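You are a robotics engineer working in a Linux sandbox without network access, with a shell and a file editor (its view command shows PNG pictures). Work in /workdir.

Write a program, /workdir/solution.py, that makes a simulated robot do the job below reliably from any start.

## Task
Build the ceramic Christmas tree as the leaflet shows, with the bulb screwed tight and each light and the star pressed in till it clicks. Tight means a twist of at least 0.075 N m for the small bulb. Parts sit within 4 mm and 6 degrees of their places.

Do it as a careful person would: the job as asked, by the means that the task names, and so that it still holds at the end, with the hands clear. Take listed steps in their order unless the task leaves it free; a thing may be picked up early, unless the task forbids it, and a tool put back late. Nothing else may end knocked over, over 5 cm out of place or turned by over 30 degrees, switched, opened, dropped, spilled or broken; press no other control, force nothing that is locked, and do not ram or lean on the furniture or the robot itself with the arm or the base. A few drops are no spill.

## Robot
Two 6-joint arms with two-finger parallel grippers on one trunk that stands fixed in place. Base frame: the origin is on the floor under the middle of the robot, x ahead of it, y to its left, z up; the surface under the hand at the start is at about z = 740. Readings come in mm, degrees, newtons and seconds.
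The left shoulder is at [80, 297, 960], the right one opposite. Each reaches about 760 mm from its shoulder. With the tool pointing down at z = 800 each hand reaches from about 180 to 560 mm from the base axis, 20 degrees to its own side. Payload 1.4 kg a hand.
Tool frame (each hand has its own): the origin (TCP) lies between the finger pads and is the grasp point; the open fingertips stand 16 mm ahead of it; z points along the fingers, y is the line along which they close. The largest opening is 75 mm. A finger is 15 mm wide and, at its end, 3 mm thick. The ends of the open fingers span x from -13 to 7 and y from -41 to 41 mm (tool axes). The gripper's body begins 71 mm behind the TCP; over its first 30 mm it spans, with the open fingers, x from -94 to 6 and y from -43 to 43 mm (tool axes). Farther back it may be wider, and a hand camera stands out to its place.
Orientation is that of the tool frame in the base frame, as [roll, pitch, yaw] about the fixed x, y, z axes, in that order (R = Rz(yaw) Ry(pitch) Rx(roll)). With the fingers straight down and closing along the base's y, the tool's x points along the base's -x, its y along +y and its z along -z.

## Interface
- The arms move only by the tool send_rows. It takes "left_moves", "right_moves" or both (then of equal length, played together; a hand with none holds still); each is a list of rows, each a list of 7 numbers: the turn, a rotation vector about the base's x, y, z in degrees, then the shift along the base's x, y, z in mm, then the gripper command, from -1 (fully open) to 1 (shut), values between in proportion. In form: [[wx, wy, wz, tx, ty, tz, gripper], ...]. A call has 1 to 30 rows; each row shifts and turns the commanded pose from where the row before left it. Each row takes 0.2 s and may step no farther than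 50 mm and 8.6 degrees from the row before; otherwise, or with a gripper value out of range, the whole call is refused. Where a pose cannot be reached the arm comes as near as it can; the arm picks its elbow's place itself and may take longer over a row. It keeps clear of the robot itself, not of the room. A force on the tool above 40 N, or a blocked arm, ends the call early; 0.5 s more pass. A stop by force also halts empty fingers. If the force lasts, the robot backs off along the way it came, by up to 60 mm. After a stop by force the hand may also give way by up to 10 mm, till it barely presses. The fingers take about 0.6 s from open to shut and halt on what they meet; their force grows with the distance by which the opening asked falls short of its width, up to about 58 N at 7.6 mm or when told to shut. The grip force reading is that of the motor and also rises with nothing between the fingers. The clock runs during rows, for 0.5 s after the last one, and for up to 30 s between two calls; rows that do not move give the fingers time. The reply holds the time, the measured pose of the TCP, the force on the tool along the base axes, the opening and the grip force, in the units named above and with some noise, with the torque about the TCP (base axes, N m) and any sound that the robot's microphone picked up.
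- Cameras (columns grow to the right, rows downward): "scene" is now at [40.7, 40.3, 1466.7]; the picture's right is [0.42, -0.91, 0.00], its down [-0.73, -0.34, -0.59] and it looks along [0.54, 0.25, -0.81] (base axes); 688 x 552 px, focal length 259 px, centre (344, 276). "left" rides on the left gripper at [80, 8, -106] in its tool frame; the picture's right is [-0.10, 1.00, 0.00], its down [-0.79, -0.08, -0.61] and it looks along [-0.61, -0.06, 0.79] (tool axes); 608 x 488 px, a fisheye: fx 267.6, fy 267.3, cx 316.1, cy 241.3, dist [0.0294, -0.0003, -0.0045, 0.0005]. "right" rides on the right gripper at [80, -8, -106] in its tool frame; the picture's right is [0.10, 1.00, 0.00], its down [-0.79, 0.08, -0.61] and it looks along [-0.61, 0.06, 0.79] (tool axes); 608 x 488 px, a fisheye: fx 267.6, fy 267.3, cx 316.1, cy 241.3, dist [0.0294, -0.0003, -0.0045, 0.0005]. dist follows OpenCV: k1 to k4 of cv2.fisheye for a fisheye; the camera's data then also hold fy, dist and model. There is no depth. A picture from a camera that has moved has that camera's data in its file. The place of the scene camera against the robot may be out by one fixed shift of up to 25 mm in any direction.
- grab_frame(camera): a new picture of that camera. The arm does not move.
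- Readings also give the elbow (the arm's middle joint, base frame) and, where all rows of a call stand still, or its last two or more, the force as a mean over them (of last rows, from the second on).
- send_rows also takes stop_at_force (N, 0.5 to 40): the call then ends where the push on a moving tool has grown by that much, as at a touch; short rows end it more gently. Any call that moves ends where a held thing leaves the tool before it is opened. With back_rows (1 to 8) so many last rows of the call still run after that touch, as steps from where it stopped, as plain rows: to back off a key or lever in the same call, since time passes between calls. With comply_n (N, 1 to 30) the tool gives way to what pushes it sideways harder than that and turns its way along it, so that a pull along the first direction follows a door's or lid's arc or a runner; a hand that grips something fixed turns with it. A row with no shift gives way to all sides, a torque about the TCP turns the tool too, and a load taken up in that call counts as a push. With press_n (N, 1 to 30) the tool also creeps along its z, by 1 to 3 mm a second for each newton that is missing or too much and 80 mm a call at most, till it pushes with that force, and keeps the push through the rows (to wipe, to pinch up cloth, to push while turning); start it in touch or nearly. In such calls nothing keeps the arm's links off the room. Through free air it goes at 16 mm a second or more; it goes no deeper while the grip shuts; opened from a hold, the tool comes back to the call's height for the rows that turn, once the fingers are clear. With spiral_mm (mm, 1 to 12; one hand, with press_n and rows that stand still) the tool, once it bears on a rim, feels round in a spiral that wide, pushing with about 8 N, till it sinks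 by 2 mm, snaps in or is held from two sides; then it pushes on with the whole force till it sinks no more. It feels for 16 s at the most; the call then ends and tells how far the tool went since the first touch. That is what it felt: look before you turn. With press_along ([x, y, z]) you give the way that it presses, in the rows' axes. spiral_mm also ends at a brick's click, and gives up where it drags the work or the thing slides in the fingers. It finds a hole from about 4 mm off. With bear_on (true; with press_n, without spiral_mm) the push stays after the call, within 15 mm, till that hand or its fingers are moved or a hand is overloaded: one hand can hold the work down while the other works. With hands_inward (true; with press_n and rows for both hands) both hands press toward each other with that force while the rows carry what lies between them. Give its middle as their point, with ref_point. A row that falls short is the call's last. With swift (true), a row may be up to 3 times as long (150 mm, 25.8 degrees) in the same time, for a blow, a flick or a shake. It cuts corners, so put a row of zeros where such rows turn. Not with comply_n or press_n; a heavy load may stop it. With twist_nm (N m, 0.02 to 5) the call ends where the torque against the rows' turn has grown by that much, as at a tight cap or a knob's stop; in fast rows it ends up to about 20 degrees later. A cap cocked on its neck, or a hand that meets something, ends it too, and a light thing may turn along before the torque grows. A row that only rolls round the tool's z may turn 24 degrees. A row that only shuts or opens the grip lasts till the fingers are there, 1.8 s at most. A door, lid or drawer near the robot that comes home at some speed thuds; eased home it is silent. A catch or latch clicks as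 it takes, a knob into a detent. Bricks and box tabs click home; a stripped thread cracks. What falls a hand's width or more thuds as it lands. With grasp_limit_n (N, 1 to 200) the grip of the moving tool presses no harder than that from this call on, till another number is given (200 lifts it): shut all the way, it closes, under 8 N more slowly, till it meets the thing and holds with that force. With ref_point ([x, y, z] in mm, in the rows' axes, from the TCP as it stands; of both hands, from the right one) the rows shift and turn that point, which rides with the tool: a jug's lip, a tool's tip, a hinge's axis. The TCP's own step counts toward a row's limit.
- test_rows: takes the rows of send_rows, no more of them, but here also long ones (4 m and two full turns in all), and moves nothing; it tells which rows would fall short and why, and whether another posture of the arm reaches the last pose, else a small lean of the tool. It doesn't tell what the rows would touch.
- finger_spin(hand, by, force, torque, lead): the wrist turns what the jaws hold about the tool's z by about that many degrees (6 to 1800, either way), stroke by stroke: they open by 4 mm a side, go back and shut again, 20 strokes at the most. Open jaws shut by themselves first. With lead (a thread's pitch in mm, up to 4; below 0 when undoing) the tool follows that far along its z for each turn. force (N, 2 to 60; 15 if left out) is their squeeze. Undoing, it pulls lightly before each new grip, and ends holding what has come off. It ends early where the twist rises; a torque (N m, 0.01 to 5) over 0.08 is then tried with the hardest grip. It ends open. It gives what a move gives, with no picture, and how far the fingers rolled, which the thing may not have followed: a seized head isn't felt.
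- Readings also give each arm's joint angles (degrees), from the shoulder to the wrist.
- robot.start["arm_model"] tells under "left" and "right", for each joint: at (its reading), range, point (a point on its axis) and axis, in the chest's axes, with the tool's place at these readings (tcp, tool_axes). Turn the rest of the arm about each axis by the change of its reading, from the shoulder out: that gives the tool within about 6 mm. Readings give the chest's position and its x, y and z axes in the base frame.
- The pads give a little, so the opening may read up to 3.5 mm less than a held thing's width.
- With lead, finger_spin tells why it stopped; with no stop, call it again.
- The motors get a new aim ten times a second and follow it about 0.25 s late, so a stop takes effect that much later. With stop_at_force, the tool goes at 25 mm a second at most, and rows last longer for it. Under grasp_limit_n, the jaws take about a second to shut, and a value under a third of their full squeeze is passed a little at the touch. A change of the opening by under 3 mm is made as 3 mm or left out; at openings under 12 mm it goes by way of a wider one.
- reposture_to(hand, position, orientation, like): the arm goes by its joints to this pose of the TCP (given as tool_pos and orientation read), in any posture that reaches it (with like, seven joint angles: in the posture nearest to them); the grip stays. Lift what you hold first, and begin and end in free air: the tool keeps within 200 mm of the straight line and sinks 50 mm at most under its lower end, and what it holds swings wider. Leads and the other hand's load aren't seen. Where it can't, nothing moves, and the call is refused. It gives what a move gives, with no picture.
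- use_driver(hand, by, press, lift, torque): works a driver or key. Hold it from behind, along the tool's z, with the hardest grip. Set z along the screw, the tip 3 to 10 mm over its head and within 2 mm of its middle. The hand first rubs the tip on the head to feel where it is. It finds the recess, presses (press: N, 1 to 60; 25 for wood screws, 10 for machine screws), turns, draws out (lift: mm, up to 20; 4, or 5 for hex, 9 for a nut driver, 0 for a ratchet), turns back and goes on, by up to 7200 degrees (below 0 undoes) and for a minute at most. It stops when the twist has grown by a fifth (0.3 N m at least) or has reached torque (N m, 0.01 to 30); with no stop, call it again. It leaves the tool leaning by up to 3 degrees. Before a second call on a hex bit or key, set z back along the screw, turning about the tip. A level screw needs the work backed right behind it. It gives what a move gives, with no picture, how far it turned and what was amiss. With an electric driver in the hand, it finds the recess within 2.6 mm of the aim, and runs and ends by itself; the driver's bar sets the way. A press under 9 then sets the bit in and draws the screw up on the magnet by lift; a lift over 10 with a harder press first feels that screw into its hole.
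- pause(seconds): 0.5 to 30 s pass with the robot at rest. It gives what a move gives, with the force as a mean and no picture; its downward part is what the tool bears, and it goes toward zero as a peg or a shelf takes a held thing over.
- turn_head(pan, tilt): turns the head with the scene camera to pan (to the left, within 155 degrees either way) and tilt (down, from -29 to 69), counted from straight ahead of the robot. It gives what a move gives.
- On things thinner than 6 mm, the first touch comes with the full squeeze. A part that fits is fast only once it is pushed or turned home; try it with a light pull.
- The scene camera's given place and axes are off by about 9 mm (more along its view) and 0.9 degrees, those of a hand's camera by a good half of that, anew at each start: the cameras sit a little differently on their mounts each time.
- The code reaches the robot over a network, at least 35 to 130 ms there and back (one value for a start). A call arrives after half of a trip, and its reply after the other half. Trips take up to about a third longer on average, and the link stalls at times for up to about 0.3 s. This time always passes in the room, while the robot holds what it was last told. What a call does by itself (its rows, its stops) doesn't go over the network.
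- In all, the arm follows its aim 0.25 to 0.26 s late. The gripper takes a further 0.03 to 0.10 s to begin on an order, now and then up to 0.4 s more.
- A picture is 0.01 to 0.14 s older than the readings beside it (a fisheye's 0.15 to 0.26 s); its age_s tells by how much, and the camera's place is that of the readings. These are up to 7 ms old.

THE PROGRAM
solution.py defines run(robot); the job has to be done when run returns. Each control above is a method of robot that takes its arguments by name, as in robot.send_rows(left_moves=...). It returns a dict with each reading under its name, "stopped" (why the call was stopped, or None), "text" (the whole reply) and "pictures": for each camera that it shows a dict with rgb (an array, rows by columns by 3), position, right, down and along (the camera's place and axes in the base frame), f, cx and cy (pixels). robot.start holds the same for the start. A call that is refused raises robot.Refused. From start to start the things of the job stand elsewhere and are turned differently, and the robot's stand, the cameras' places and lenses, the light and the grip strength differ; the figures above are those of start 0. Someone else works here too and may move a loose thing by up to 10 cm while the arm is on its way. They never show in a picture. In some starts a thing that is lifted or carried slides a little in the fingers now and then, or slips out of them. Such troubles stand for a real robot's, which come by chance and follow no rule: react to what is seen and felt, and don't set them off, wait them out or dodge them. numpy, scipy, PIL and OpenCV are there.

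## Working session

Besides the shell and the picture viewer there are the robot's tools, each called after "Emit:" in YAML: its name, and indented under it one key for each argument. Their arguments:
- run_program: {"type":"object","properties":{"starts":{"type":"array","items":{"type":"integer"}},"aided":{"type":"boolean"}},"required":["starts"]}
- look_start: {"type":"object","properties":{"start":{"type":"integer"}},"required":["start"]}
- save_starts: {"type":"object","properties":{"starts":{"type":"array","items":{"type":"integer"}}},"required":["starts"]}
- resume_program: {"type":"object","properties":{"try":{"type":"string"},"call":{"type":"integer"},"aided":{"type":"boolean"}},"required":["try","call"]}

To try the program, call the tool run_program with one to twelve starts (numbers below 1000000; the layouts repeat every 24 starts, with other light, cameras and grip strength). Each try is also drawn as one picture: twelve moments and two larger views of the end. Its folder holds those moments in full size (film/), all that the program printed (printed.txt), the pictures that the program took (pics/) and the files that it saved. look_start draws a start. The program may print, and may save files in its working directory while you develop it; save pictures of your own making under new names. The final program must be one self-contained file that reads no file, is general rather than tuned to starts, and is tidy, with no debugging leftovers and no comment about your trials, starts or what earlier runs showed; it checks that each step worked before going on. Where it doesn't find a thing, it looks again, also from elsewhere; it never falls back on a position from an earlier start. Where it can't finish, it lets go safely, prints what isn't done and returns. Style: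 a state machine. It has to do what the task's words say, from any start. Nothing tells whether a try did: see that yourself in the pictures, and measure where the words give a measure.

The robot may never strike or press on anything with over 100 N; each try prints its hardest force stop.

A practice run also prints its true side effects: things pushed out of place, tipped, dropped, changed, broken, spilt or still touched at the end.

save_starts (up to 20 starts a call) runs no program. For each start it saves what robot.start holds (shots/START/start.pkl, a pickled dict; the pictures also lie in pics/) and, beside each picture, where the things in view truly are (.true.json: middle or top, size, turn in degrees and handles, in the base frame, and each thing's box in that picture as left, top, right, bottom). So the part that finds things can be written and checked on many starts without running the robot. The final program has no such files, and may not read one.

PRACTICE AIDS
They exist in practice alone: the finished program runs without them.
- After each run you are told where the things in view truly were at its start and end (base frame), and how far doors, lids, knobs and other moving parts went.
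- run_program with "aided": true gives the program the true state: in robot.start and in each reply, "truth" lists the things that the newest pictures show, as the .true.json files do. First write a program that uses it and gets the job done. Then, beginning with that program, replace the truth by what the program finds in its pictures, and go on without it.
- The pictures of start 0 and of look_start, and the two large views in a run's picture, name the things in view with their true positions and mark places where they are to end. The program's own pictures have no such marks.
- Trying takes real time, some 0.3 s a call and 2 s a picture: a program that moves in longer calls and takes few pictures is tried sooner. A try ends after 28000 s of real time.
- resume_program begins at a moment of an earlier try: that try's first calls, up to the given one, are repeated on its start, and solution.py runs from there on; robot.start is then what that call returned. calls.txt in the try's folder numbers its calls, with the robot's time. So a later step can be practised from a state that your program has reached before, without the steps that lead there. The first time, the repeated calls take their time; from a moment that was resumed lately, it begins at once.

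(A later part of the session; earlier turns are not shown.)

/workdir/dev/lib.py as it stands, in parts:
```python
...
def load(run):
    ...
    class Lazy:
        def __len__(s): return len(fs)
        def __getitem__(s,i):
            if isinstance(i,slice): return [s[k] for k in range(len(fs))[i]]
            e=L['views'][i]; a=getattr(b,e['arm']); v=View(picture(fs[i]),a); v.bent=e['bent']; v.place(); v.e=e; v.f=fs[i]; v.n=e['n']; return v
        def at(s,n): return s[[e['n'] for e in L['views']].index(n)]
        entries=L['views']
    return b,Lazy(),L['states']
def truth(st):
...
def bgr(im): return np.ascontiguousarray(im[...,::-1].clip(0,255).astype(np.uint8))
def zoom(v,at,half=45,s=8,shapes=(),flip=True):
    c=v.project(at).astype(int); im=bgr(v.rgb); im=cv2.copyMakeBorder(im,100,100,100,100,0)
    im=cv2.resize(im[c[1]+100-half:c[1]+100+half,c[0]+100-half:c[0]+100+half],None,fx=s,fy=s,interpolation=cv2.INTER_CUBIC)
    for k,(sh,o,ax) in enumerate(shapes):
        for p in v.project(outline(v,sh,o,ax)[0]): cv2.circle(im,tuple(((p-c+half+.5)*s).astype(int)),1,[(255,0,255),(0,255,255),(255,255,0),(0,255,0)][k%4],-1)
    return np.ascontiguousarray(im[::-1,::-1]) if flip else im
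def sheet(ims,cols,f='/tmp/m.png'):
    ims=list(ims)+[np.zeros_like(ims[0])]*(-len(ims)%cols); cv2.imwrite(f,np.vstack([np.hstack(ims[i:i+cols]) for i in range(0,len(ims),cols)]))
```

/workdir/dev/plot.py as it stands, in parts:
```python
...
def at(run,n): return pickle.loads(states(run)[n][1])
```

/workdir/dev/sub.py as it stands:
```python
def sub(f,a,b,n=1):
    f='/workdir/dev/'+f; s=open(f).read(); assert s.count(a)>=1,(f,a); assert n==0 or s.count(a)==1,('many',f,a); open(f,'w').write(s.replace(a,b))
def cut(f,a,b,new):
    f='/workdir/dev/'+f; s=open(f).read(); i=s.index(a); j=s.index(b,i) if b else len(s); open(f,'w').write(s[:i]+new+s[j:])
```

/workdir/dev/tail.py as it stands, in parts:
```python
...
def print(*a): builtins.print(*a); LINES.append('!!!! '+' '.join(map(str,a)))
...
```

View /tmp/m.png

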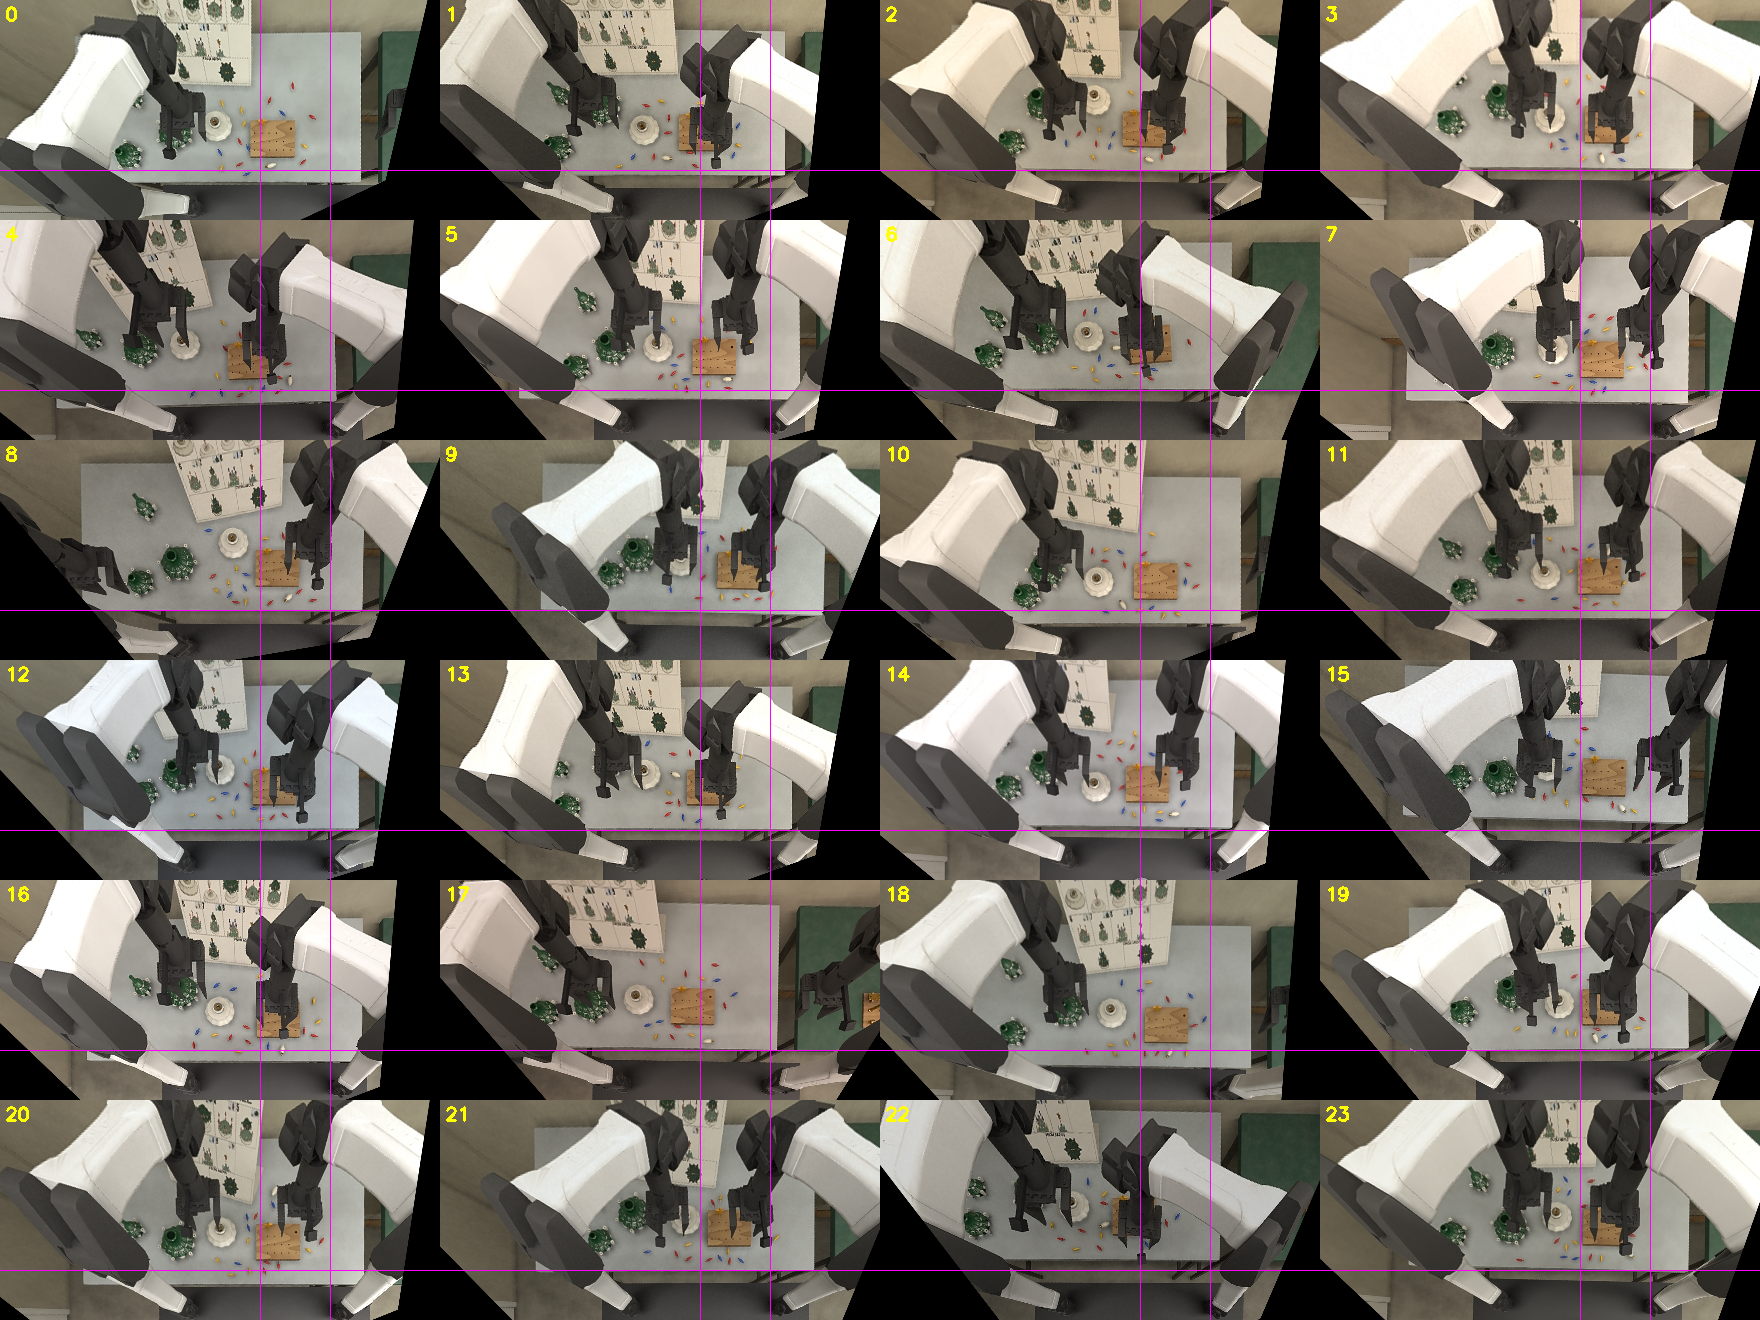

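View /workdir/runs/045_start147/film.png

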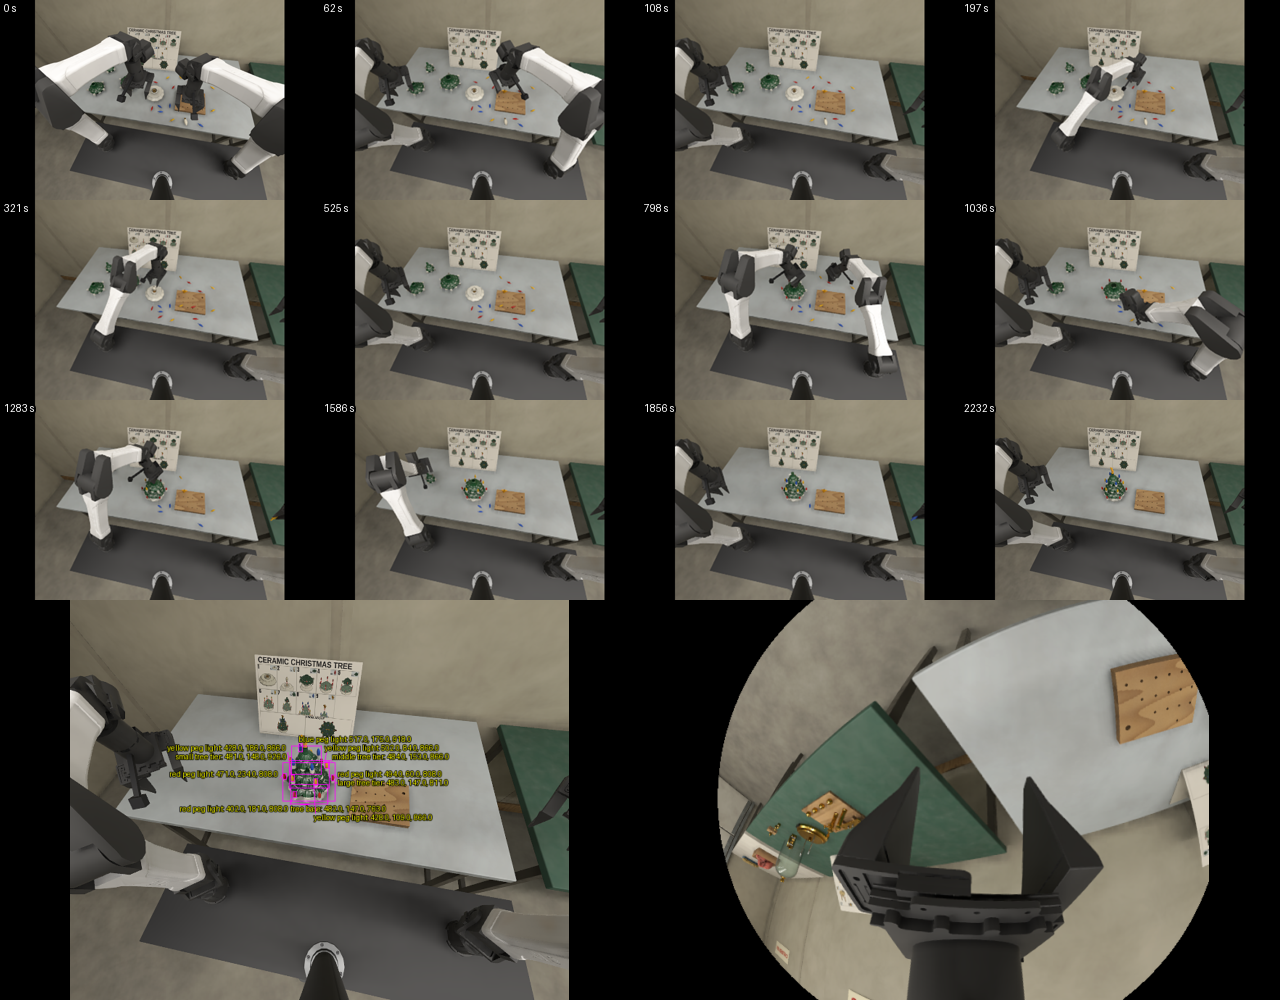

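```bash
cd /workdir/dev; python3 - <<'E'
from sub import *
sub('lib.py',"        entries=L['views']\n","        def log(s,n): return s.at(n+1)\n        entries=L['views']\n")
E
cat > t.py <<'E'
from plot import *
ims=[]
for st,n in ((145,1285),(147,1065),(152,1037),(146,1221)):
    b,V,S=load(f'045_start{st}')
    t=b.scene.tiers[2]
    print([x['n'] for x in V.entries if x['state']=='star'])
    for k in (n-1,n):
        v=V[[i for i,x in enumerate(V.entries) if x['n']<=n+1][-1-(n-k)]]; ims.append(zoom(v,np.r_[t.foot[:2],967],half=55,s=4,flip=False))
sheet(ims,4)
E
python3 t.py; sed -n 1,12p ../runs/045_start146/calls.txt; ls ../runs/045_start146/pics | tail -3
```

```text
[1271, 1279, 1280, 1282, 1283, 1285, 1286]
[1054, 1062, 1063, 1065, 1066, 1068]
[997, 1029, 1037, 1038]
[1210, 1218, 1219, 1221, 1222]
1 0.8 s send_rows
2 4.0 s send_rows
3 4.8 s send_rows
4 9.4 s send_rows
5 13.5 s send_rows
6 13.6 s grab_frame
7 18.5 s send_rows
8 18.6 s grab_frame
9 25.4 s send_rows
10 27.0 s send_rows
11 27.2 s grab_frame
12 34.0 s send_rows
984_left.png
986_right.json
986_right.png
```

View /tmp/m.png

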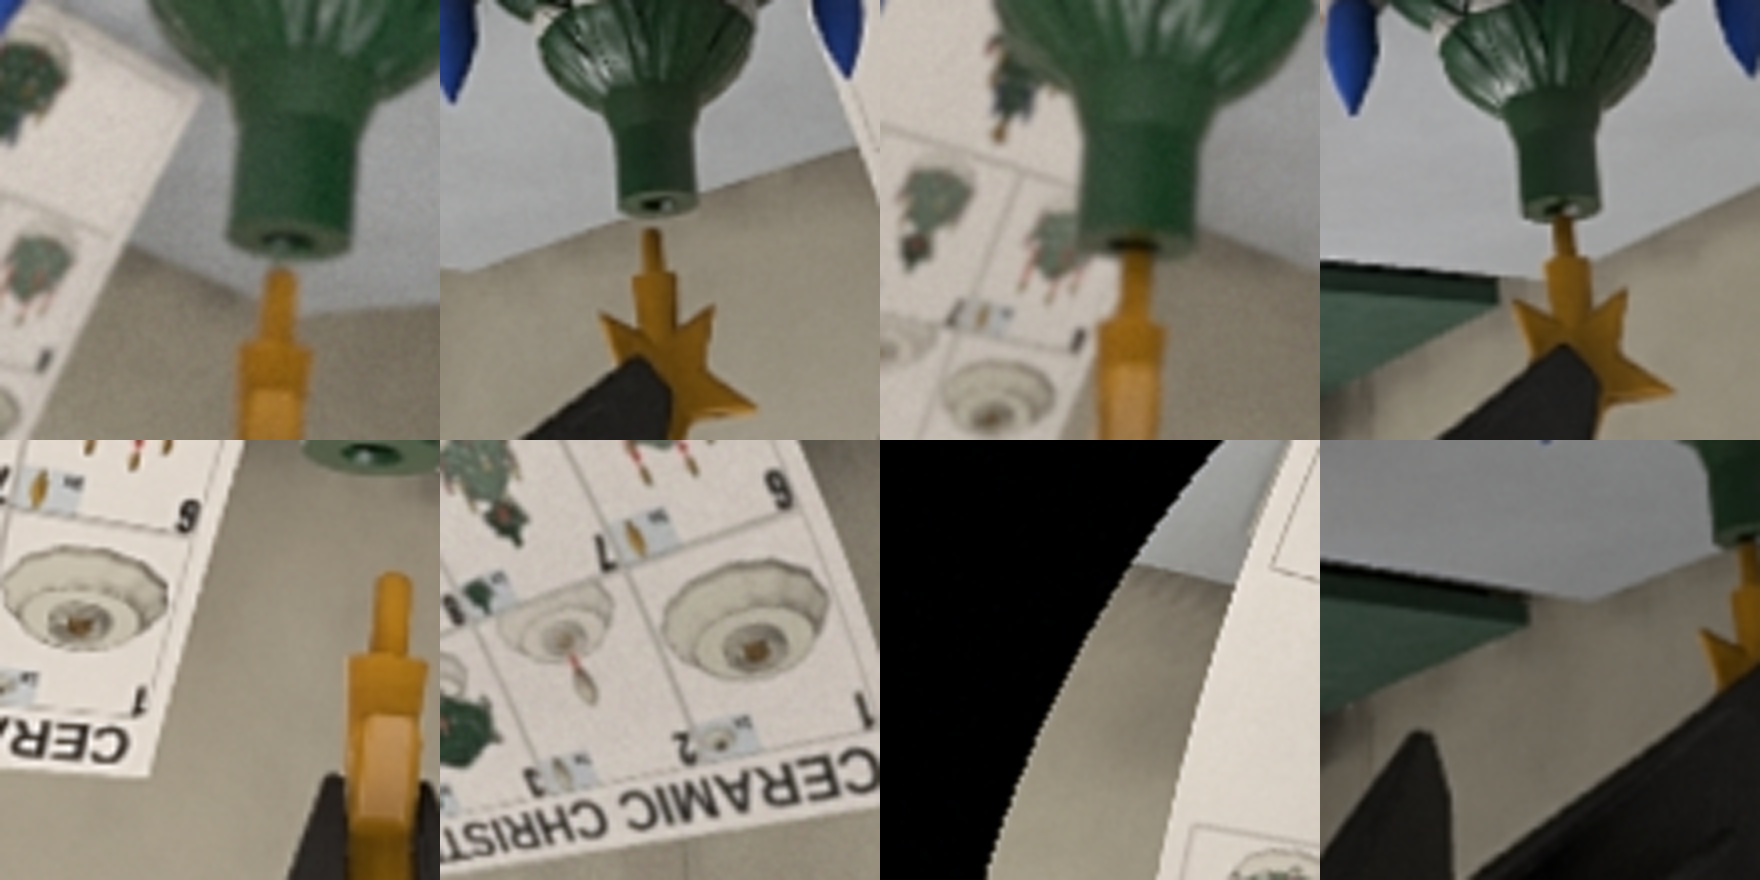

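```bash
cd /workdir/runs; show(){ echo "=== $1 $2"; grep -n -m${5:-1} -B$3 -A$4 "$2" 045_start$1/log.txt | cut -d- -f2- | cut -c1-230; }; show 145 '!!!! light: the left arm' 9 1 2; show 150 '!!!! stack' 14 2;  show 145 '!!!! light: the red light and' 12 0; show 145 '!!!! light: the yellow light and' 7 0; show 150 '!!!! light: the yellow light and' 7 0
```

```text
=== 145 !!!! light: the left arm
 563   drive l [0. 0. 0.] 0 at [454.8 207.  840.6] F [ 0.  -0.3  2.6] [([454.0, 201.0, 811.0], 52.0, 0, [775.0, 847.0])]
 564   jaws l 75 -> 74.5 (0 N) F [-1.2 -0.8  0. ]
 565 == choose t 1141.6 real 1697
 565 == light t 1141.6 real 1697
 565  take red light [332.2 210.9 745.9] left -5 35 28.7
 569   again red light True [332.7 210.7 745.9] d [ 0.5 -0.2  0. ] yaw -5.8 -0.4 [([334.0, 205.0, 746.0], -5.0, 90, [740.0, 752.0])]
 570   jaws l 28.7 -> 28.8 (0 N) F [-2.  -0.2  0.8]
 571   descend l at [328.4 211.1 756.7] err [-2.7  2.1 -0.9] F [-8.2 -0.6 17.8]
 572   jaws FAILED 
388:!!!! light: the left arm was stopped: stopped in row 1 (left hand): the force on the tool passed its limit at 40 N (the readings are from after the stop); the commanded pose is now the measured one
 572 == recover t 1158.1 real 1714
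-
 600   again large tier True [453.6 204.6 841.4] d [-0.8 -2.3  0.4] yaw 52.5 -0.3 [([454.0, 201.0, 811.0], 52.0, 0, [775.0, 847.0])]
 600 == choose t 1201.3 real 1774
 600 == light t 1201.3 real 1774
 600  take red light [332.8 207.6 745.9] left -6 35 28.7
 601   jaws l 50 -> 50.4 (0 N) F [1.6 1.2 1.6]
 603   again red light True [334.2 207.7 745.9] d [1.4 0.1 0. ] yaw -6.4 -0.7 [([335.0, 201.0, 746.0], -96.0, 90, [738.0, 754.0])]
 604   jaws l 28.7 -> 28.4 (0 N) F [-0.7  0.5  1.3]
 605   descend l at [330.  208.2 756.7] err [-3.7  1.5 -1. ] F [-9.3  1.4 19.6]
 606   jaws FAILED 
404:!!!! light: the left arm was stopped: stopped in row 1 (left hand): the force on the tool passed its limit at 40 N (the readings are from after the stop); the commanded pose is now the measured one
 606 == recover t 1215.0 real 1790
=== 150 !!!! stack
 269   drive l [0. 0. 0.] 1 at [478.  192.1 783.5] F [ 2.5 -0.5 -1.8] [([495.0, 192.0, 764.0], -176.0, 1, [740.0, 789.0])]
 270   drive l [0. 0. 0.] 3 at [478.  192.3 783. ] F [ 1.2 -0.2 -0.1] [([495.0, 192.0, 764.0], -176.0, 1, [740.0, 789.0])]
 271   drive l [0. 0. 0.] 0 at [478.5 191.9 783.3] F [-0.8 -0.2 -2.3] [([495.0, 192.0, 764.0], -176.0, 1, [740.0, 789.0])]
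 271   stand [477.  190.6 740. ] high 1.2
 272   jaws l 75 -> 74.7 (0 N) F [ 0.1  0.3 -0.2]
 273 == clear t 685.3 real 806
 273 == choose t 685.3 real 806
 273 == stack t 685.3 real 806
 274   jaws l 75 -> 74.7 (0 N) F [ 0.   0.  -1.3]
 276   again base True [480.1 190.  783. ] d [ 3.2 -0.6  0. ] yaw -51.9 0.0 [([495.0, 192.0, 763.0], -176.0, 0, [740.0, 787.0])]
 276  take large tier [484.4 467.2 802. ] left 21 20 75
 278   again large tier True [483.1 468.9 801.4] d [-1.3  1.8 -0.7] yaw -23.0 0.2 [([498.0, 471.0, 776.0], -23.0, 0, [740.0, 812.0])]
 279   descend l at [479.9 467.7 810.8] err [-1.4  0.4 -0.8] F [-0.4 -0.4  0.6]
 280   jaws FAILED 
167:!!!! stack: the left arm was stopped: stopped in row 1 (left hand): the force on the tool passed its limit at 40 N (the readings are from after the stop); the commanded pose is now the measured one
 280 == recover t 696.5 real 820
 281   jaws r 75 -> 75.1 (0 N) F [ 0.2  0.2 -0.1]
=== 145 !!!! light: the red light and
 326   again large tier True [453.4 207.6 840.8] d [-0.9 -0.4 -0.3] yaw -67.7 -0.2 [([454.0, 201.0, 811.0], -68.0, 0, [775.0, 847.0])]
 327   descend l at [449.5 206.  849.9] err [-0.1  1.4  0.6] F [-0.7 -0.3 -0.2]
 328   jaws l 0 -> 49.7 (53 N) F [-3.6  0.9  1.5]
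 330   drive l [0. 0. 0.] 9 at [452.6 208.2 840.4] F [ 2.1 -0.3  5.4] [([454.0, 201.0, 811.0], -128.0, 0, [775.0, 848.0])]
 331   drive l [0. 0. 0.] 20 at [450.4 209.1 838. ] F [ 0.9 -1.2 18.7] [([454.0, 201.0, 811.0], -128.0, 0, [775.0, 847.0])]
 334   offset miss [  3.5   0.5 -20.3] mouth [398.4 137.7 796.3]  w [-1.1  0.9  0.3] 0.91 | d [ 1.3 -0.5  1.3] 1.00 | r [-0.4  0.2 -0.5] 1.00 | r [-3.2 -1.1  0.3] 0.62
 335   descend r at [393.5 130.9 827.2] err [ 0.1 -0.5 -0.8] F [-0.2 -0.2  1. ]
 337   offset miss [-14.5   0.1  -0.1] mouth [397.9 138.  796.3]  w [-0.5  0.3 -0.1] 1.00 | d [-8.9 -5.8  4.7] 1.00 | r [0.1 0.  0.3] 1.00 | r [ 7.6  3.7 -3. ] 0.50
 338   descend r at [384.  118.3 830.4] err [0.4 0.1 0. ] F [-0.1  0.7  0.8]
 340   offset miss [15.8 -0.1 -5.7] mouth [399.  137.6 797.5]  w [ 1.1 -0.4  1.3] 0.83 | d [ 2.5 -0.7  1.8] 1.00 | r [-0.  -0.  -0.1] 1.00 | r [-2.4 -1.5  1.5] 0.63
 341   descend r at [393.5 130.  828.6] err [ 0.1 -0.2  0.6] F [ 0.8 -0.4  0.1]
 343   offset FAILED ['w [-0.8  0.4 -0.9] 0.99', 'd [ 0.9 -0.6  1.2] 1.00', 'r [-0.1  0.  -0.1] 0.99', 'r [ 6.7 -0.1  3. ] 0.43']
228:!!!! light: the red light and its place are not seen well enough
=== 145 !!!! light: the yellow light and
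 893   offset miss [ 11.7  12.1 -18.9] mouth [404.4 162.  852.9]  w [-8.5  5.9 -0.3] 0.61 | d [10.2 -2.1  7.8] 1.00 | y [-0.1 -0.9 -4.2] 0.81 | y [-7.9 -6.3  4.1] 0.54
 894   descend r at [402.2 162.8 883.5] err [-0.1 -0.3 -0.8] F [ 0.5 -0.8  0.3]
 896   offset miss [-1.9  8.9  3.4] mouth [396.8 168.8 857.7]  w [-7.5  6.8  4.8] 0.84 | d [2.9 0.4 0.7] 1.00 | y [-0.5  0.6  1.1] 0.93 | y [-5.3 -0.9 -1.8] 0.72
 897   descend r at [393.3 165.5 890. ] err [-1.1 -1.   0.2] F [-0.3 -0.1  0. ]
 899   offset miss [ 2.2  1.9 -3.8] mouth [395.2 170.2 858.4]  w [-1.6  1.4  0.7] 0.90 | d [6.3 0.5 1.7] 0.88 | y [ 0.5 -0.4 -0.1] 0.97 | y [-6.1 -0.2 -2.7] 0.76
 900   descend r at [391.4 166.7 890.4] err [ 0.7 -0.7 -0.3] F [ 0.2 -0.9  1.2]
 902   offset FAILED ['w [ 0.3 -0.4 -0.5] 0.89', 'd [-9.9 -2.2 -0.9] 1.00', 'y [ 0.  -0.1 -0.1] 0.94', 'y [ 7.9  5.2 -3.9] 0.27']
601:!!!! light: the yellow light and its place are not seen well enough
=== 150 !!!! light: the yellow light and
 827   descend l at [479.5 188.7 900.1] err [-1.4  0.2  0.8] F [0.4 0.3 1. ]
 828   jaws l 0 -> 32.6 (53 N) F [-2.1  0.6  1.4]
 830   drive l [0. 0. 0.] 9 at [481.7 186.8 892.7] F [3.1 0.4 7.7] [([497.0, 186.0, 866.0], -58.0, 1, [832.0, 900.0])]
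 831   drive l [0. 0. 0.] 20 at [477.3 187.5 888.4] F [ 4.8 -0.4 16.5] [([497.0, 186.0, 866.0], -58.0, 1, [832.0, 900.0])]
 834   offset miss [  3.6   2.1 -14.1] mouth [437.7 137.7 853.5]  w [-2.4  2.   1.7] 0.99 | d [-1.2 -0.6  0.3] 1.00 | y [-0.   0.1 -1.5] 0.85 | y [-3.  -1.3  0.6] 0.50
 835   descend r at [432.4 131.9 882.3] err [-2.1 -0.2 -2.3] F [0.2 0.2 0.6]
 837   offset FAILED ['w [ 0.2 -0.2  0.8] 1.00', 'd [ 0.7 -0.3  0.6] 1.00', 'y [ 0.  -0.  -0.1] 0.85', 'y [-2.5 -2.7  2.4] 0.39']
583:!!!! light: the yellow light and its place are not seen well enough
```

```bash
cd /workdir/dev; cat > t.py <<'E'
from plot import *
ims=[]
for st,ns in ((145,(334,337,340,343,893,896,899,902)),(150,(834,837)),):
    b,V,S=load(f'045_start{st}')
    for n in ns:
        v=V.log(n); m=[398,138,797] if n<400 else [400,165,856] if st==145 else [437.7,137.7,854]
        ims.append(zoom(v,np.array(m),half=40,s=4,flip=True))
sheet(ims,5)
b,V,S=load('045_start145'); cv2.imwrite('/tmp/n.png',np.hstack([bgr(V.log(n).rgb) for n in (569,337)]))
E
python3 t.py; grep -n "left the tool" -B4 ../runs/045_start145/log.txt | grep -v "^--" | cut -c1-200 | head -30
```

```text
343- 501   jaws r 28.7 -> 28.4 (0 N) F [-1.1 -0.5  1.1]
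344- 502   descend r at [412.1 -41.9 775.1] err [ 1.6 -0.2  0.9] F [-1.8 -2.3  4.1]
345- 503   jaws r 0 -> 10.1 (53 N) F [ 2.  -1.5  3.8]
346- 504   lift FAILED 
347:!!!! light: the right arm was stopped: stopped in row 6 (right hand): the held thing left the tool; the commanded pose is now the measured one
499- 737   jaws r 0 -> 10.4 (53 N) F [ 0.5 -0.4 -0.2]
500- 738   lift r gap 10.4 F [-0.2 -0.1 -1.3]
501- 739  take middle tier [453.1 207.3 893.2] left 35 25 69.0
502- 740    TEXT heard: thud
503:!!!! light: the right arm was stopped: stopped in row 7 (right hand): the held thing left the tool; the commanded pose is now the measured one
518- 776   jaws r 0 -> 10.4 (53 N) F [-1.3  0.5  6. ]
519- 777   lift r gap 10.4 F [ 0.1  0.9 -0.5]
520- 778  take middle tier [451.7 207.1 893.5] left 35 25 69.0
521- 779    TEXT heard: thud
522:!!!! light: the right arm was stopped: stopped in row 7 (right hand): the held thing left the tool; the commanded pose is now the measured one
```

View /tmp/m.png

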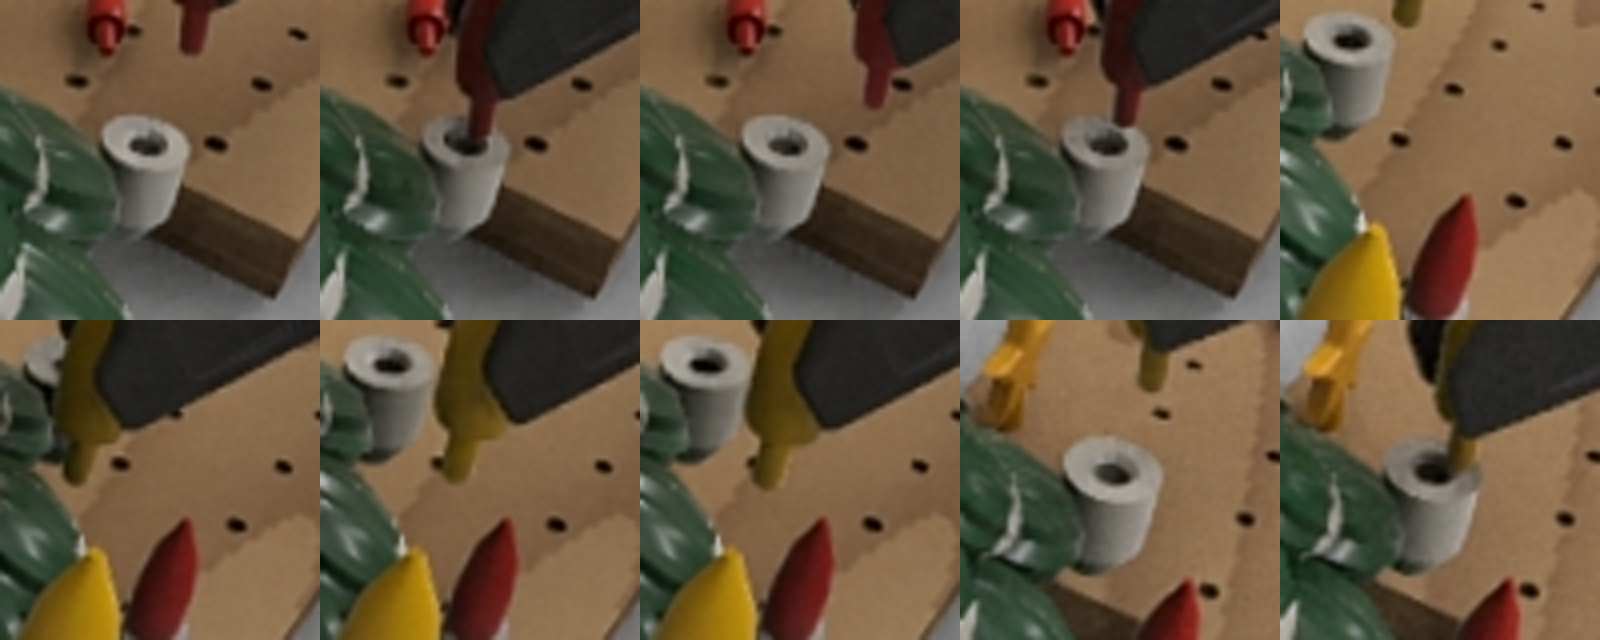

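View /tmp/n.png

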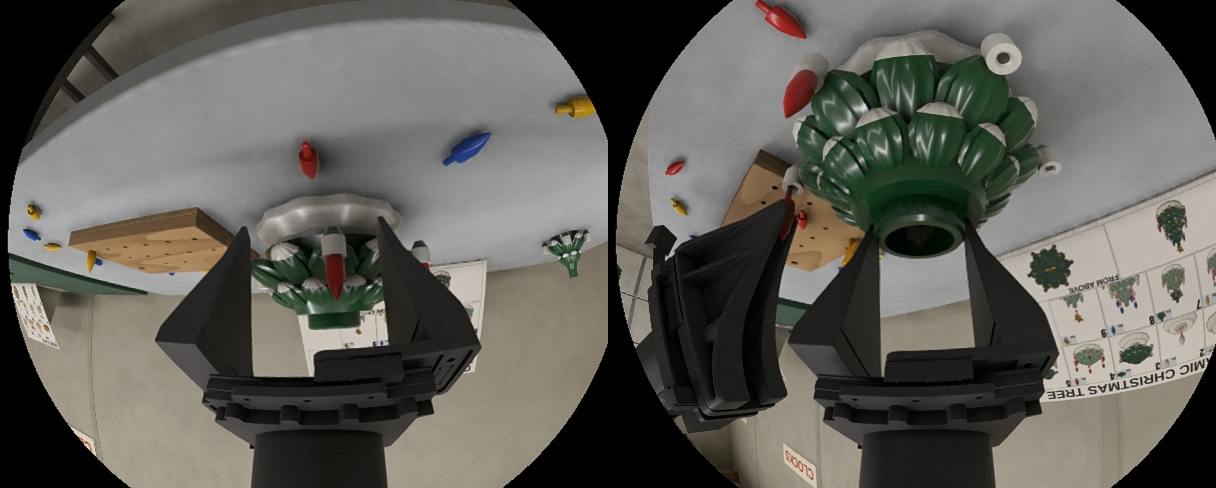

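```bash
cd /workdir/runs; for s in 145 146 147 150 152 158 161 164; do echo "== $s"; grep -A5 -E " take (large|middle|small) tier \[[0-9. ]* (7[0-9][0-9]|80[0-9]|81[0-9])\.[0-9 ]*\] " 045_start$s/log.txt | grep -E "again|descend|jaws l 0|FAILED|lift" | cut -c1-150 | sed -E 's/ +/ /g; s/yaw.*//' | tr '\n' ';' | sed 's/; [0-9]* again/\n again/g'; echo; done | cut -c1-260
```

```text
== 145
 249 again large tier True [576.5 452.5 808. ] d [ 2.9 -0.6 2.2] ; 250 descend l at [573.2 451.5 817.4] err [-0.8 0.1 0.2] F [-2. -0.6 0.5]; 251 jaws l 0 -> 49.3 (53 N) F [-3.6 -1.4 0.1]; 252 lift l gap 49.3 F [-1.1 -0.3 -5.1]; 254 descend l at [449.2 210.6 86
 again middle tier True [371.1 667.3 801.1] d [-0.8 -0.1 0.7] ; 688 descend l at [368.9 664.7 810.5] err [-0.4 -0.6 1.2] F [-0.1 0.2 0.2]; 689 jaws l 0 -> 33.1 (53 N) F [-2.4 -3.4 2.1]; 690 lift l gap 33.1 F [ 0.6 0.5 -3.3]; 693 descend l at [450.2 208.4 920.9
== 146
 231 again large tier True [574.9 467.7 806.3] d [1.1 0.5 2.6] ; 232 descend l at [571.7 466.7 815.7] err [-0.6 -1.5 0.4] F [-1.6 -0.6 -0.3]; 233 jaws l 0 -> 48.8 (56 N) F [1. 0.3 3.2]; 234 lift FAILED 
 again large tier True [576.2 467.3 805.3] d [ 2.5 -0.4 0.3] ; 295 descend l at [573. 466.3 814.7] err [ 0.2 0.2 -1.2] F [-0.5 -0.5 0.5]; 296 jaws l 0 -> 48.3 (56 N) F [-0.9 1.2 4. ]; 297 lift l gap 48.3 F [ 0.2 -0.6 -5.6]; 299 descend l at [468. 191.7 869.8] 
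 again middle tier True [379.5 620.8 799. ] d [ 0.5 -0.8 -0.8] ; 572 descend l at [377.1 618.3 808.4] err [0.2 0.6 0.1] F [-0.7 0.2 0.9]; 573 jaws l 0 -> 33.3 (57 N) F [-2.6 -3.7 2.9]; 574 lift l gap 33.3 F [ 0. 0.7 -2.4]; 575 stand FAILED 
 again middle tier True [445.1 545.6 798.8] d [-1.1 1.1 0.9] ; 612 descend l at [442.2 543.8 808.2] err [ 0.9 -1.3 -0.2] F [ 0.4 -0.2 0.9]; 613 jaws l 0 -> 32.6 (56 N) F [-1.3 -0.2 4.1]; 614 lift l gap 32.6 F [ 0.6 0.9 -3.3]; 616 descend l at [468.1 189.3 920.
== 147
 210 again large tier True [560.5 361.1 808.8] d [-0.6 1.4 -0.6] ; 211 descend l at [557.1 360.7 818.2] err [-1.5 0.3 0.8] F [-0.4 -0.3 0.9]; 212 jaws l 0 -> 48.2 (56 N) F [-3.7 -0.8 1.1]; 213 lift l gap 48.2 F [ 0.2 -0.4 -5.1]; 215 descend l at [476.1 142.3 8
 again middle tier True [460.6 609.5 805.9] d [-2.2 0.1 -0.3] ; 563 descend l at [457.9 607.4 815.3] err [ 1.7 -0.9 -0.5] F [-0.2 -0.6 0.5]; 564 jaws l 0 -> 32.4 (54 N) F [-1.3 -0.8 3.6]; 565 lift l gap 32.4 F [-0.5 -0.1 -4.1]; 568 descend l at [479.5 139.5 92
 again small tier True [565.8 532.9 816.8] d [2. 2.5 1.8] ; 846 descend l at [561.2 530.8 825.5] err [ 0.6 0.6 -0.7] F [-0.4 0.6 -0.4]; 847 jaws l 0 -> 16.1 (55 N) F [-0.4 0.3 5.3]; 848 lift l gap 16.1 F [-0.4 -0.6 -2.3]; 850 descend l at [479.9 138.7 985.4] e
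== 150
 278 again large tier True [483.1 468.9 801.4] d [-1.3 1.8 -0.7] ; 279 descend l at [479.9 467.7 810.8] err [-1.4 0.4 -0.8] F [-0.4 -0.4 0.6]; 280 jaws FAILED 
 again large tier True [483.2 469.7 801.2] d [-0.6 0.9 -0.8] ; 316 descend l at [480. 468.4 810.6] err [-2.6 -2.5 -1.7] F [-0.1 0.9 0.8]; 317 jaws l 0 -> 48.1 (55 N) F [1.1 0.7 9.6]; 318 lift l gap 48.1 F [ 0.9 0.5 -4.9]; 320 descend l at [475.7 191.5 871. ] e
 again middle tier True [387.2 729.5 792.6] d [ 0.8 0.1 -1.2] ; 564 descend l at [385.1 726.7 802. ] err [ 0.9 -0.1 0.7] F [ 0.4 -1. 0. ]; 565 jaws l 0 -> 32.2 (55 N) F [-0.5 -1.2 4.5]; 566 lift l gap 32.2 F [-0.9 0.3 -2.7]; 569 descend l at [481.2 188.3 920.2
 again small tier True [572.2 695.7 811.1] d [7.3 2.1 5. ] ; 966 descend l at [567.2 691.7 818.8] err [-1. -2.2 -3.3] F [0.9 0.7 0.1]; 967 jaws l 0 -> 17.0 (55 N) F [ 1.2 0.8 -0.4]; 968 lift l gap 17.0 F [-2.1 -0.9 -0.5]; 971 descend l at [479.6 190.5 981.4] e
== 152
 229 again large tier True [482.7 404.3 805.1] d [ 0.5 1.8 -0.1] ; 230 descend l at [479.4 403.5 814.5] err [ 0.8 -1. 0.4] F [-1. -1. 0.5]; 231 jaws l 0 -> 48.0 (54 N) F [0.3 1.1 2.7]; 232 lift l gap 48.0 F [ 0.8 0.4 -5.4]; 234 descend l at [490.3 173.2 870.9]
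 again middle tier True [388.9 588.7 798.9] d [ 0.4 -0.6 -0.1] ; 554 descend l at [386.3 586.5 808.3] err [ 0.2 -0.8 -0.4] F [0. 0. 0.7]; 555 jaws l 0 -> 33.1 (54 N) F [-1.2 -2.3 2.3]; 556 lift l gap 33.1 F [-0.2 -0.3 -3. ]; 558 descend l at [489.5 172.7 919.2
 again small tier True [618.2 510. 811. ] d [-1.4 -0.3 -4. ] ; 799 descend l at [612.2 507.7 818.6] err [-0.8 -1.8 -1. ] F [0.3 0.5 0.8]; 800 jaws l 0 -> 18.3 (54 N) F [-1.3 0.1 0.4]; 801 lift l gap 18.3 F [-0.4 -1. -2. ]; 803 descend l at [484.7 173.8 982.6] 
== 158
 202 again large tier True [535.7 469.8 807. ] d [0.2 0.2 0.6] ; 203 descend l at [532.5 468.6 816.4] err [-0.3 -1. -0.4] F [-0.8 1. 1.4]; 204 jaws l 0 -> 48.4 (59 N) F [0.6 1.5 5.7]; 205 lift l gap 48.4 F [-0.4 0.6 -5.6]; 207 descend l at [437.2 227.3 869.8] 
 again middle tier True [437.2 661.3 802.7] d [-0.1 0.6 0.9] ; 463 descend l at [434.8 658.9 812.1] err [ 1.2 -2.4 -0.2] F [0.8 0.4 0.5]; 464 jaws l 0 -> 33.1 (58 N) F [-2.5 -2.7 0.6]; 465 lift l gap 33.1 F [ 0.5 0.3 -3.1]; 468 descend l at [437.2 227.5 921.3]
== 161
 221 again large tier True [444.2 524. 804.3] d [ 0.6 -0.1 -0.6] ; 222 descend l at [441.3 522.3 813.7] err [-1.4 -1.1 -1. ] F [-0.9 0.5 0.1]; 223 jaws l 0 -> 49.0 (55 N) F [-0.1 1.1 5.1]; 224 lift l gap 49.0 F [ 0.6 0. -5.6]; 226 descend l at [419.8 234.8 869
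== 164
 169 again large tier True [397.6 409.8 808. ] d [-2.4 1.3 1.3] ; 170 descend l at [394.3 408.8 817.4] err [-1. -0.5 -0.1] F [0.6 0.1 0.1]; 171 jaws l 0 -> 49.6 (59 N) F [-3.3 -0.9 1.8]; 172 lift l gap 49.6 F [-0.3 -0.3 -5.3]; 174 descend l at [449.6 199.1 869
```

```bash
cd /workdir/runs; for s in 145 146 147 148 150 152 157 158 159 161 164 166; do echo "== $s $(grep -E "descend . at \[[-0-9. ]* 7[4-8][0-9]\.[0-9 ]*\]" 045_start$s/log.txt | python3 -c "
import sys,re
o=[]
for l in sys.stdin:
    v=[float(x) for x in re.findall(r'-?\d+\.\d*',l)]
    if len(v)==9 and v[8]>6: o.append('%s%s(%d,%d,%d)F%d'%(l.split()[0],l.split()[2],v[0],v[1],v[2],v[8]))
print(' '.join(o))")"; done
```

```text
== 145 141l(327,149,757)F8 571l(328,211,756)F17 605l(330,208,756)F19 641l(327,211,756)F16 704r(308,-89,756)F9 775r(394,-200,757)F6 814r(488,-41,775)F8 973l(286,380,757)F8 1288r(417,-77,776)F13
== 146 744r(410,-87,776)F7
== 147 332r(549,-206,757)F6
== 148 
== 150 473l(294,99,757)F9 625l(273,210,757)F14 680l(326,229,757)F9 731l(334,322,757)F7 820r(401,-28,775)F6 876r(408,-16,775)F6 1158r(405,-114,776)F9
== 152 89l(456,-12,776)F7 357r(460,-21,775)F12 404r(459,-9,775)F6 447r(610,-111,756)F6 508l(456,-5,776)F6 733l(412,-45,776)F6 1040r(427,-137,776)F11
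== 157 
== 158 74l(434,102,756)F9 646r(578,-309,757)F7
== 159 
== 161 
== 164 
== 166 
```

```bash
cd /workdir/runs; show(){ echo "=== $1 $2"; grep -n -m${5:-1} -B$3 -A$4 "$2" 045_start$1/log.txt | cut -d- -f2- | cut -c1-330; }; show 161 '!!!! light: the right arm' 7 3; show 164 '!!!! light: the right arm' 5 0;  show 158 '!!!! light: the left arm' 8 5; show 146 '!!!! light: the right arm was stopped: out' 6 6; show 146 '!!!! light: the left arm was stopped: out' 6 6
```

```text
=== 161 !!!! light: the right arm
 279  take red light [655.5 -79.8 745.9] right 54 45 27.7
 280   jaws r 50 -> 49.7 (0 N) F [ 0.3  0.  -0.6]
 282   again red light True [654.9 -79.  745.9] d [-0.6  0.8  0. ] yaw 83.8 0.0 [([660.0, -82.0, 746.0], 84.0, 90, [740.0, 752.0])]
 283   jaws r 27.7 -> 27.6 (0 N) F [-3.2 -0.2 -0.4]
 284   descend r at [650.7 -84.7 755.6] err [0.8 0.7 0.8] F [-0.9 -1.9  5.9]
 285   jaws r 0 -> 10.5 (56 N) F [ 0.2 -0.6  6.2]
 286   lift r gap 10.5 F [ 0.6 -0.2 -0.9]
187:!!!! light: the right arm was stopped: stopped in row 24 (right hand): the force on the tool passed its limit at 46 N (the readings are from after the stop) (hand on the robot's body); the commanded pose is now the measured one
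 287 == recover t 680.2 real 815
 288   lift r gap 10.5 F [-1.1 -0.2 -0.8]
!!!! recover: the right arm was stopped: stopped in row 3 (right hand): the force on the tool passed its limit at 50 N (the readings are from after the stop) (hand on the robot's body); the commanded pose is now the measured one
=== 164 !!!! light: the right arm
 299   jaws r 50 -> 49.6 (0 N) F [-0.1  1.3 -0.3]
 301   again red light True [278.3 -82.2 745.9] d [-0.1 -2.4  0. ] yaw -176.0 0.1 [([288.0, -79.0, 746.0], -175.0, 90, [740.0, 752.0])]
 302   jaws r 28.7 -> 28.5 (0 N) F [-1.2  0.4  0.7]
 303    TEXT right hand out of reach, approached as far as the arm can: row 9 (row 9: the arm would meet the robot's body; short by 5.0 mm and 0.0 degrees)
 303   descend FAILED 
199:!!!! light: the right arm was stopped: out of reach
=== 158 !!!! light: the left arm
 684   jaws l 69 -> 69.3 (0 N) F [-2.3  0.2 -0.3]
 685 == choose t 1449.0 real 2335
 685 == light t 1449.0 real 2335
 685  take yellow light [658.   99.7 745.9] left -61 50 21.7
 687   again yellow light True [655.7 104.1 745.9] d [-2.3  4.4  0. ] yaw -61.5 -0.5 [([656.0, 109.0, 746.0], -60.0, 90, [740.0, 752.0])]
 688   jaws l 21.7 -> 21.5 (0 N) F [-1.   0.5  1.1]
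 689    TEXT left hand out of reach, approached as far as the arm can: row 6 (row 6: the arm would meet the other arm; short by 6.0 mm and 0.0 degrees)
 689   descend FAILED 
490:!!!! light: the left arm was stopped: out of reach
 689 == recover t 1456.8 real 2345
 690   jaws r 75 -> 74.8 (0 N) F [ 0.9  0.5 -0.4]
 691    TEXT right hand out of reach, approached as far as the arm can: row 1 (row 1: the arm would meet the other arm; short by 6.0 mm and 0.0 degrees)
!!!! recover: the right arm was stopped: out of reach
 691 == recover t 1458.8 real 2347
=== 146 !!!! light: the right arm was stopped: out
 652   jaws l 69 -> 69.4 (0 N) F [-1.6 -0.3 -0.7]
 653 == choose t 1328.3 real 1936
 653 == light t 1328.3 real 1936
 653  take yellow light [456.1 -91.4 764.2] right 98 -25 28.7
 654   jaws r 50 -> 50.3 (0 N) F [-0.2 -0.4 -0.3]
 655    TEXT right hand out of reach, approached as far as the arm can: row 14 (row 14: the arm would meet the other arm; short by 4.0 mm and 2.0 degrees)
459:!!!! light: the right arm was stopped: out of reach
 655 == recover t 1333.0 real 1941
 656   jaws r 75 -> 75.0 (0 N) F [-2.4 -1.6  0.1]
 657    TEXT right hand out of reach, approached as far as the arm can: row 1 (row 1: the arm would meet the other arm; short by 13.0 mm and 1.0 degrees)
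!!!! recover: the right arm was stopped: out of reach
 657 == recover t 1334.9 real 1943
 658   jaws r 75 -> 75.0 (0 N) F [-1.7 -2.7  0.3]
=== 146 !!!! light: the left arm was stopped: out
 930   drive l [0. 0. 0.] 0 at [472.1 189.  892.7] F [-2.4 -0.3 -1.2] [([471.0, 194.0, 866.0], 14.0, 0, [833.0, 899.0])]
 931   jaws l 69 -> 69.2 (0 N) F [0.5 0.1 0.6]
 932 == choose t 1884.0 real 3158
 932 == light t 1884.0 real 3158
 932  take yellow light [313.7 225.  745.9] left 36 25 28.7
 933    TEXT left hand out of reach, approached as far as the arm can: row 16 (row 16: the arm would meet the other arm; short by 9.0 mm and 3.0 degrees)
641:!!!! light: the left arm was stopped: out of reach
 933 == recover t 1889.0 real 3166
 934    TEXT the left forearm leant on something, up to 10 N
 934   jaws r 75 -> 74.6 (0 N) F [ 2.3 -2.8 -0.2]
 935    TEXT the left forearm leant on something, up to 6 N
 936   jaws l 75 -> 75.0 (0 N) F [-0.2  0.7  0.8]
 937    TEXT left hand out of reach, approached as far as the arm can: row 1 (row 1: the arm would meet the other arm; short by 11.0 mm and 1.0 degrees)
```

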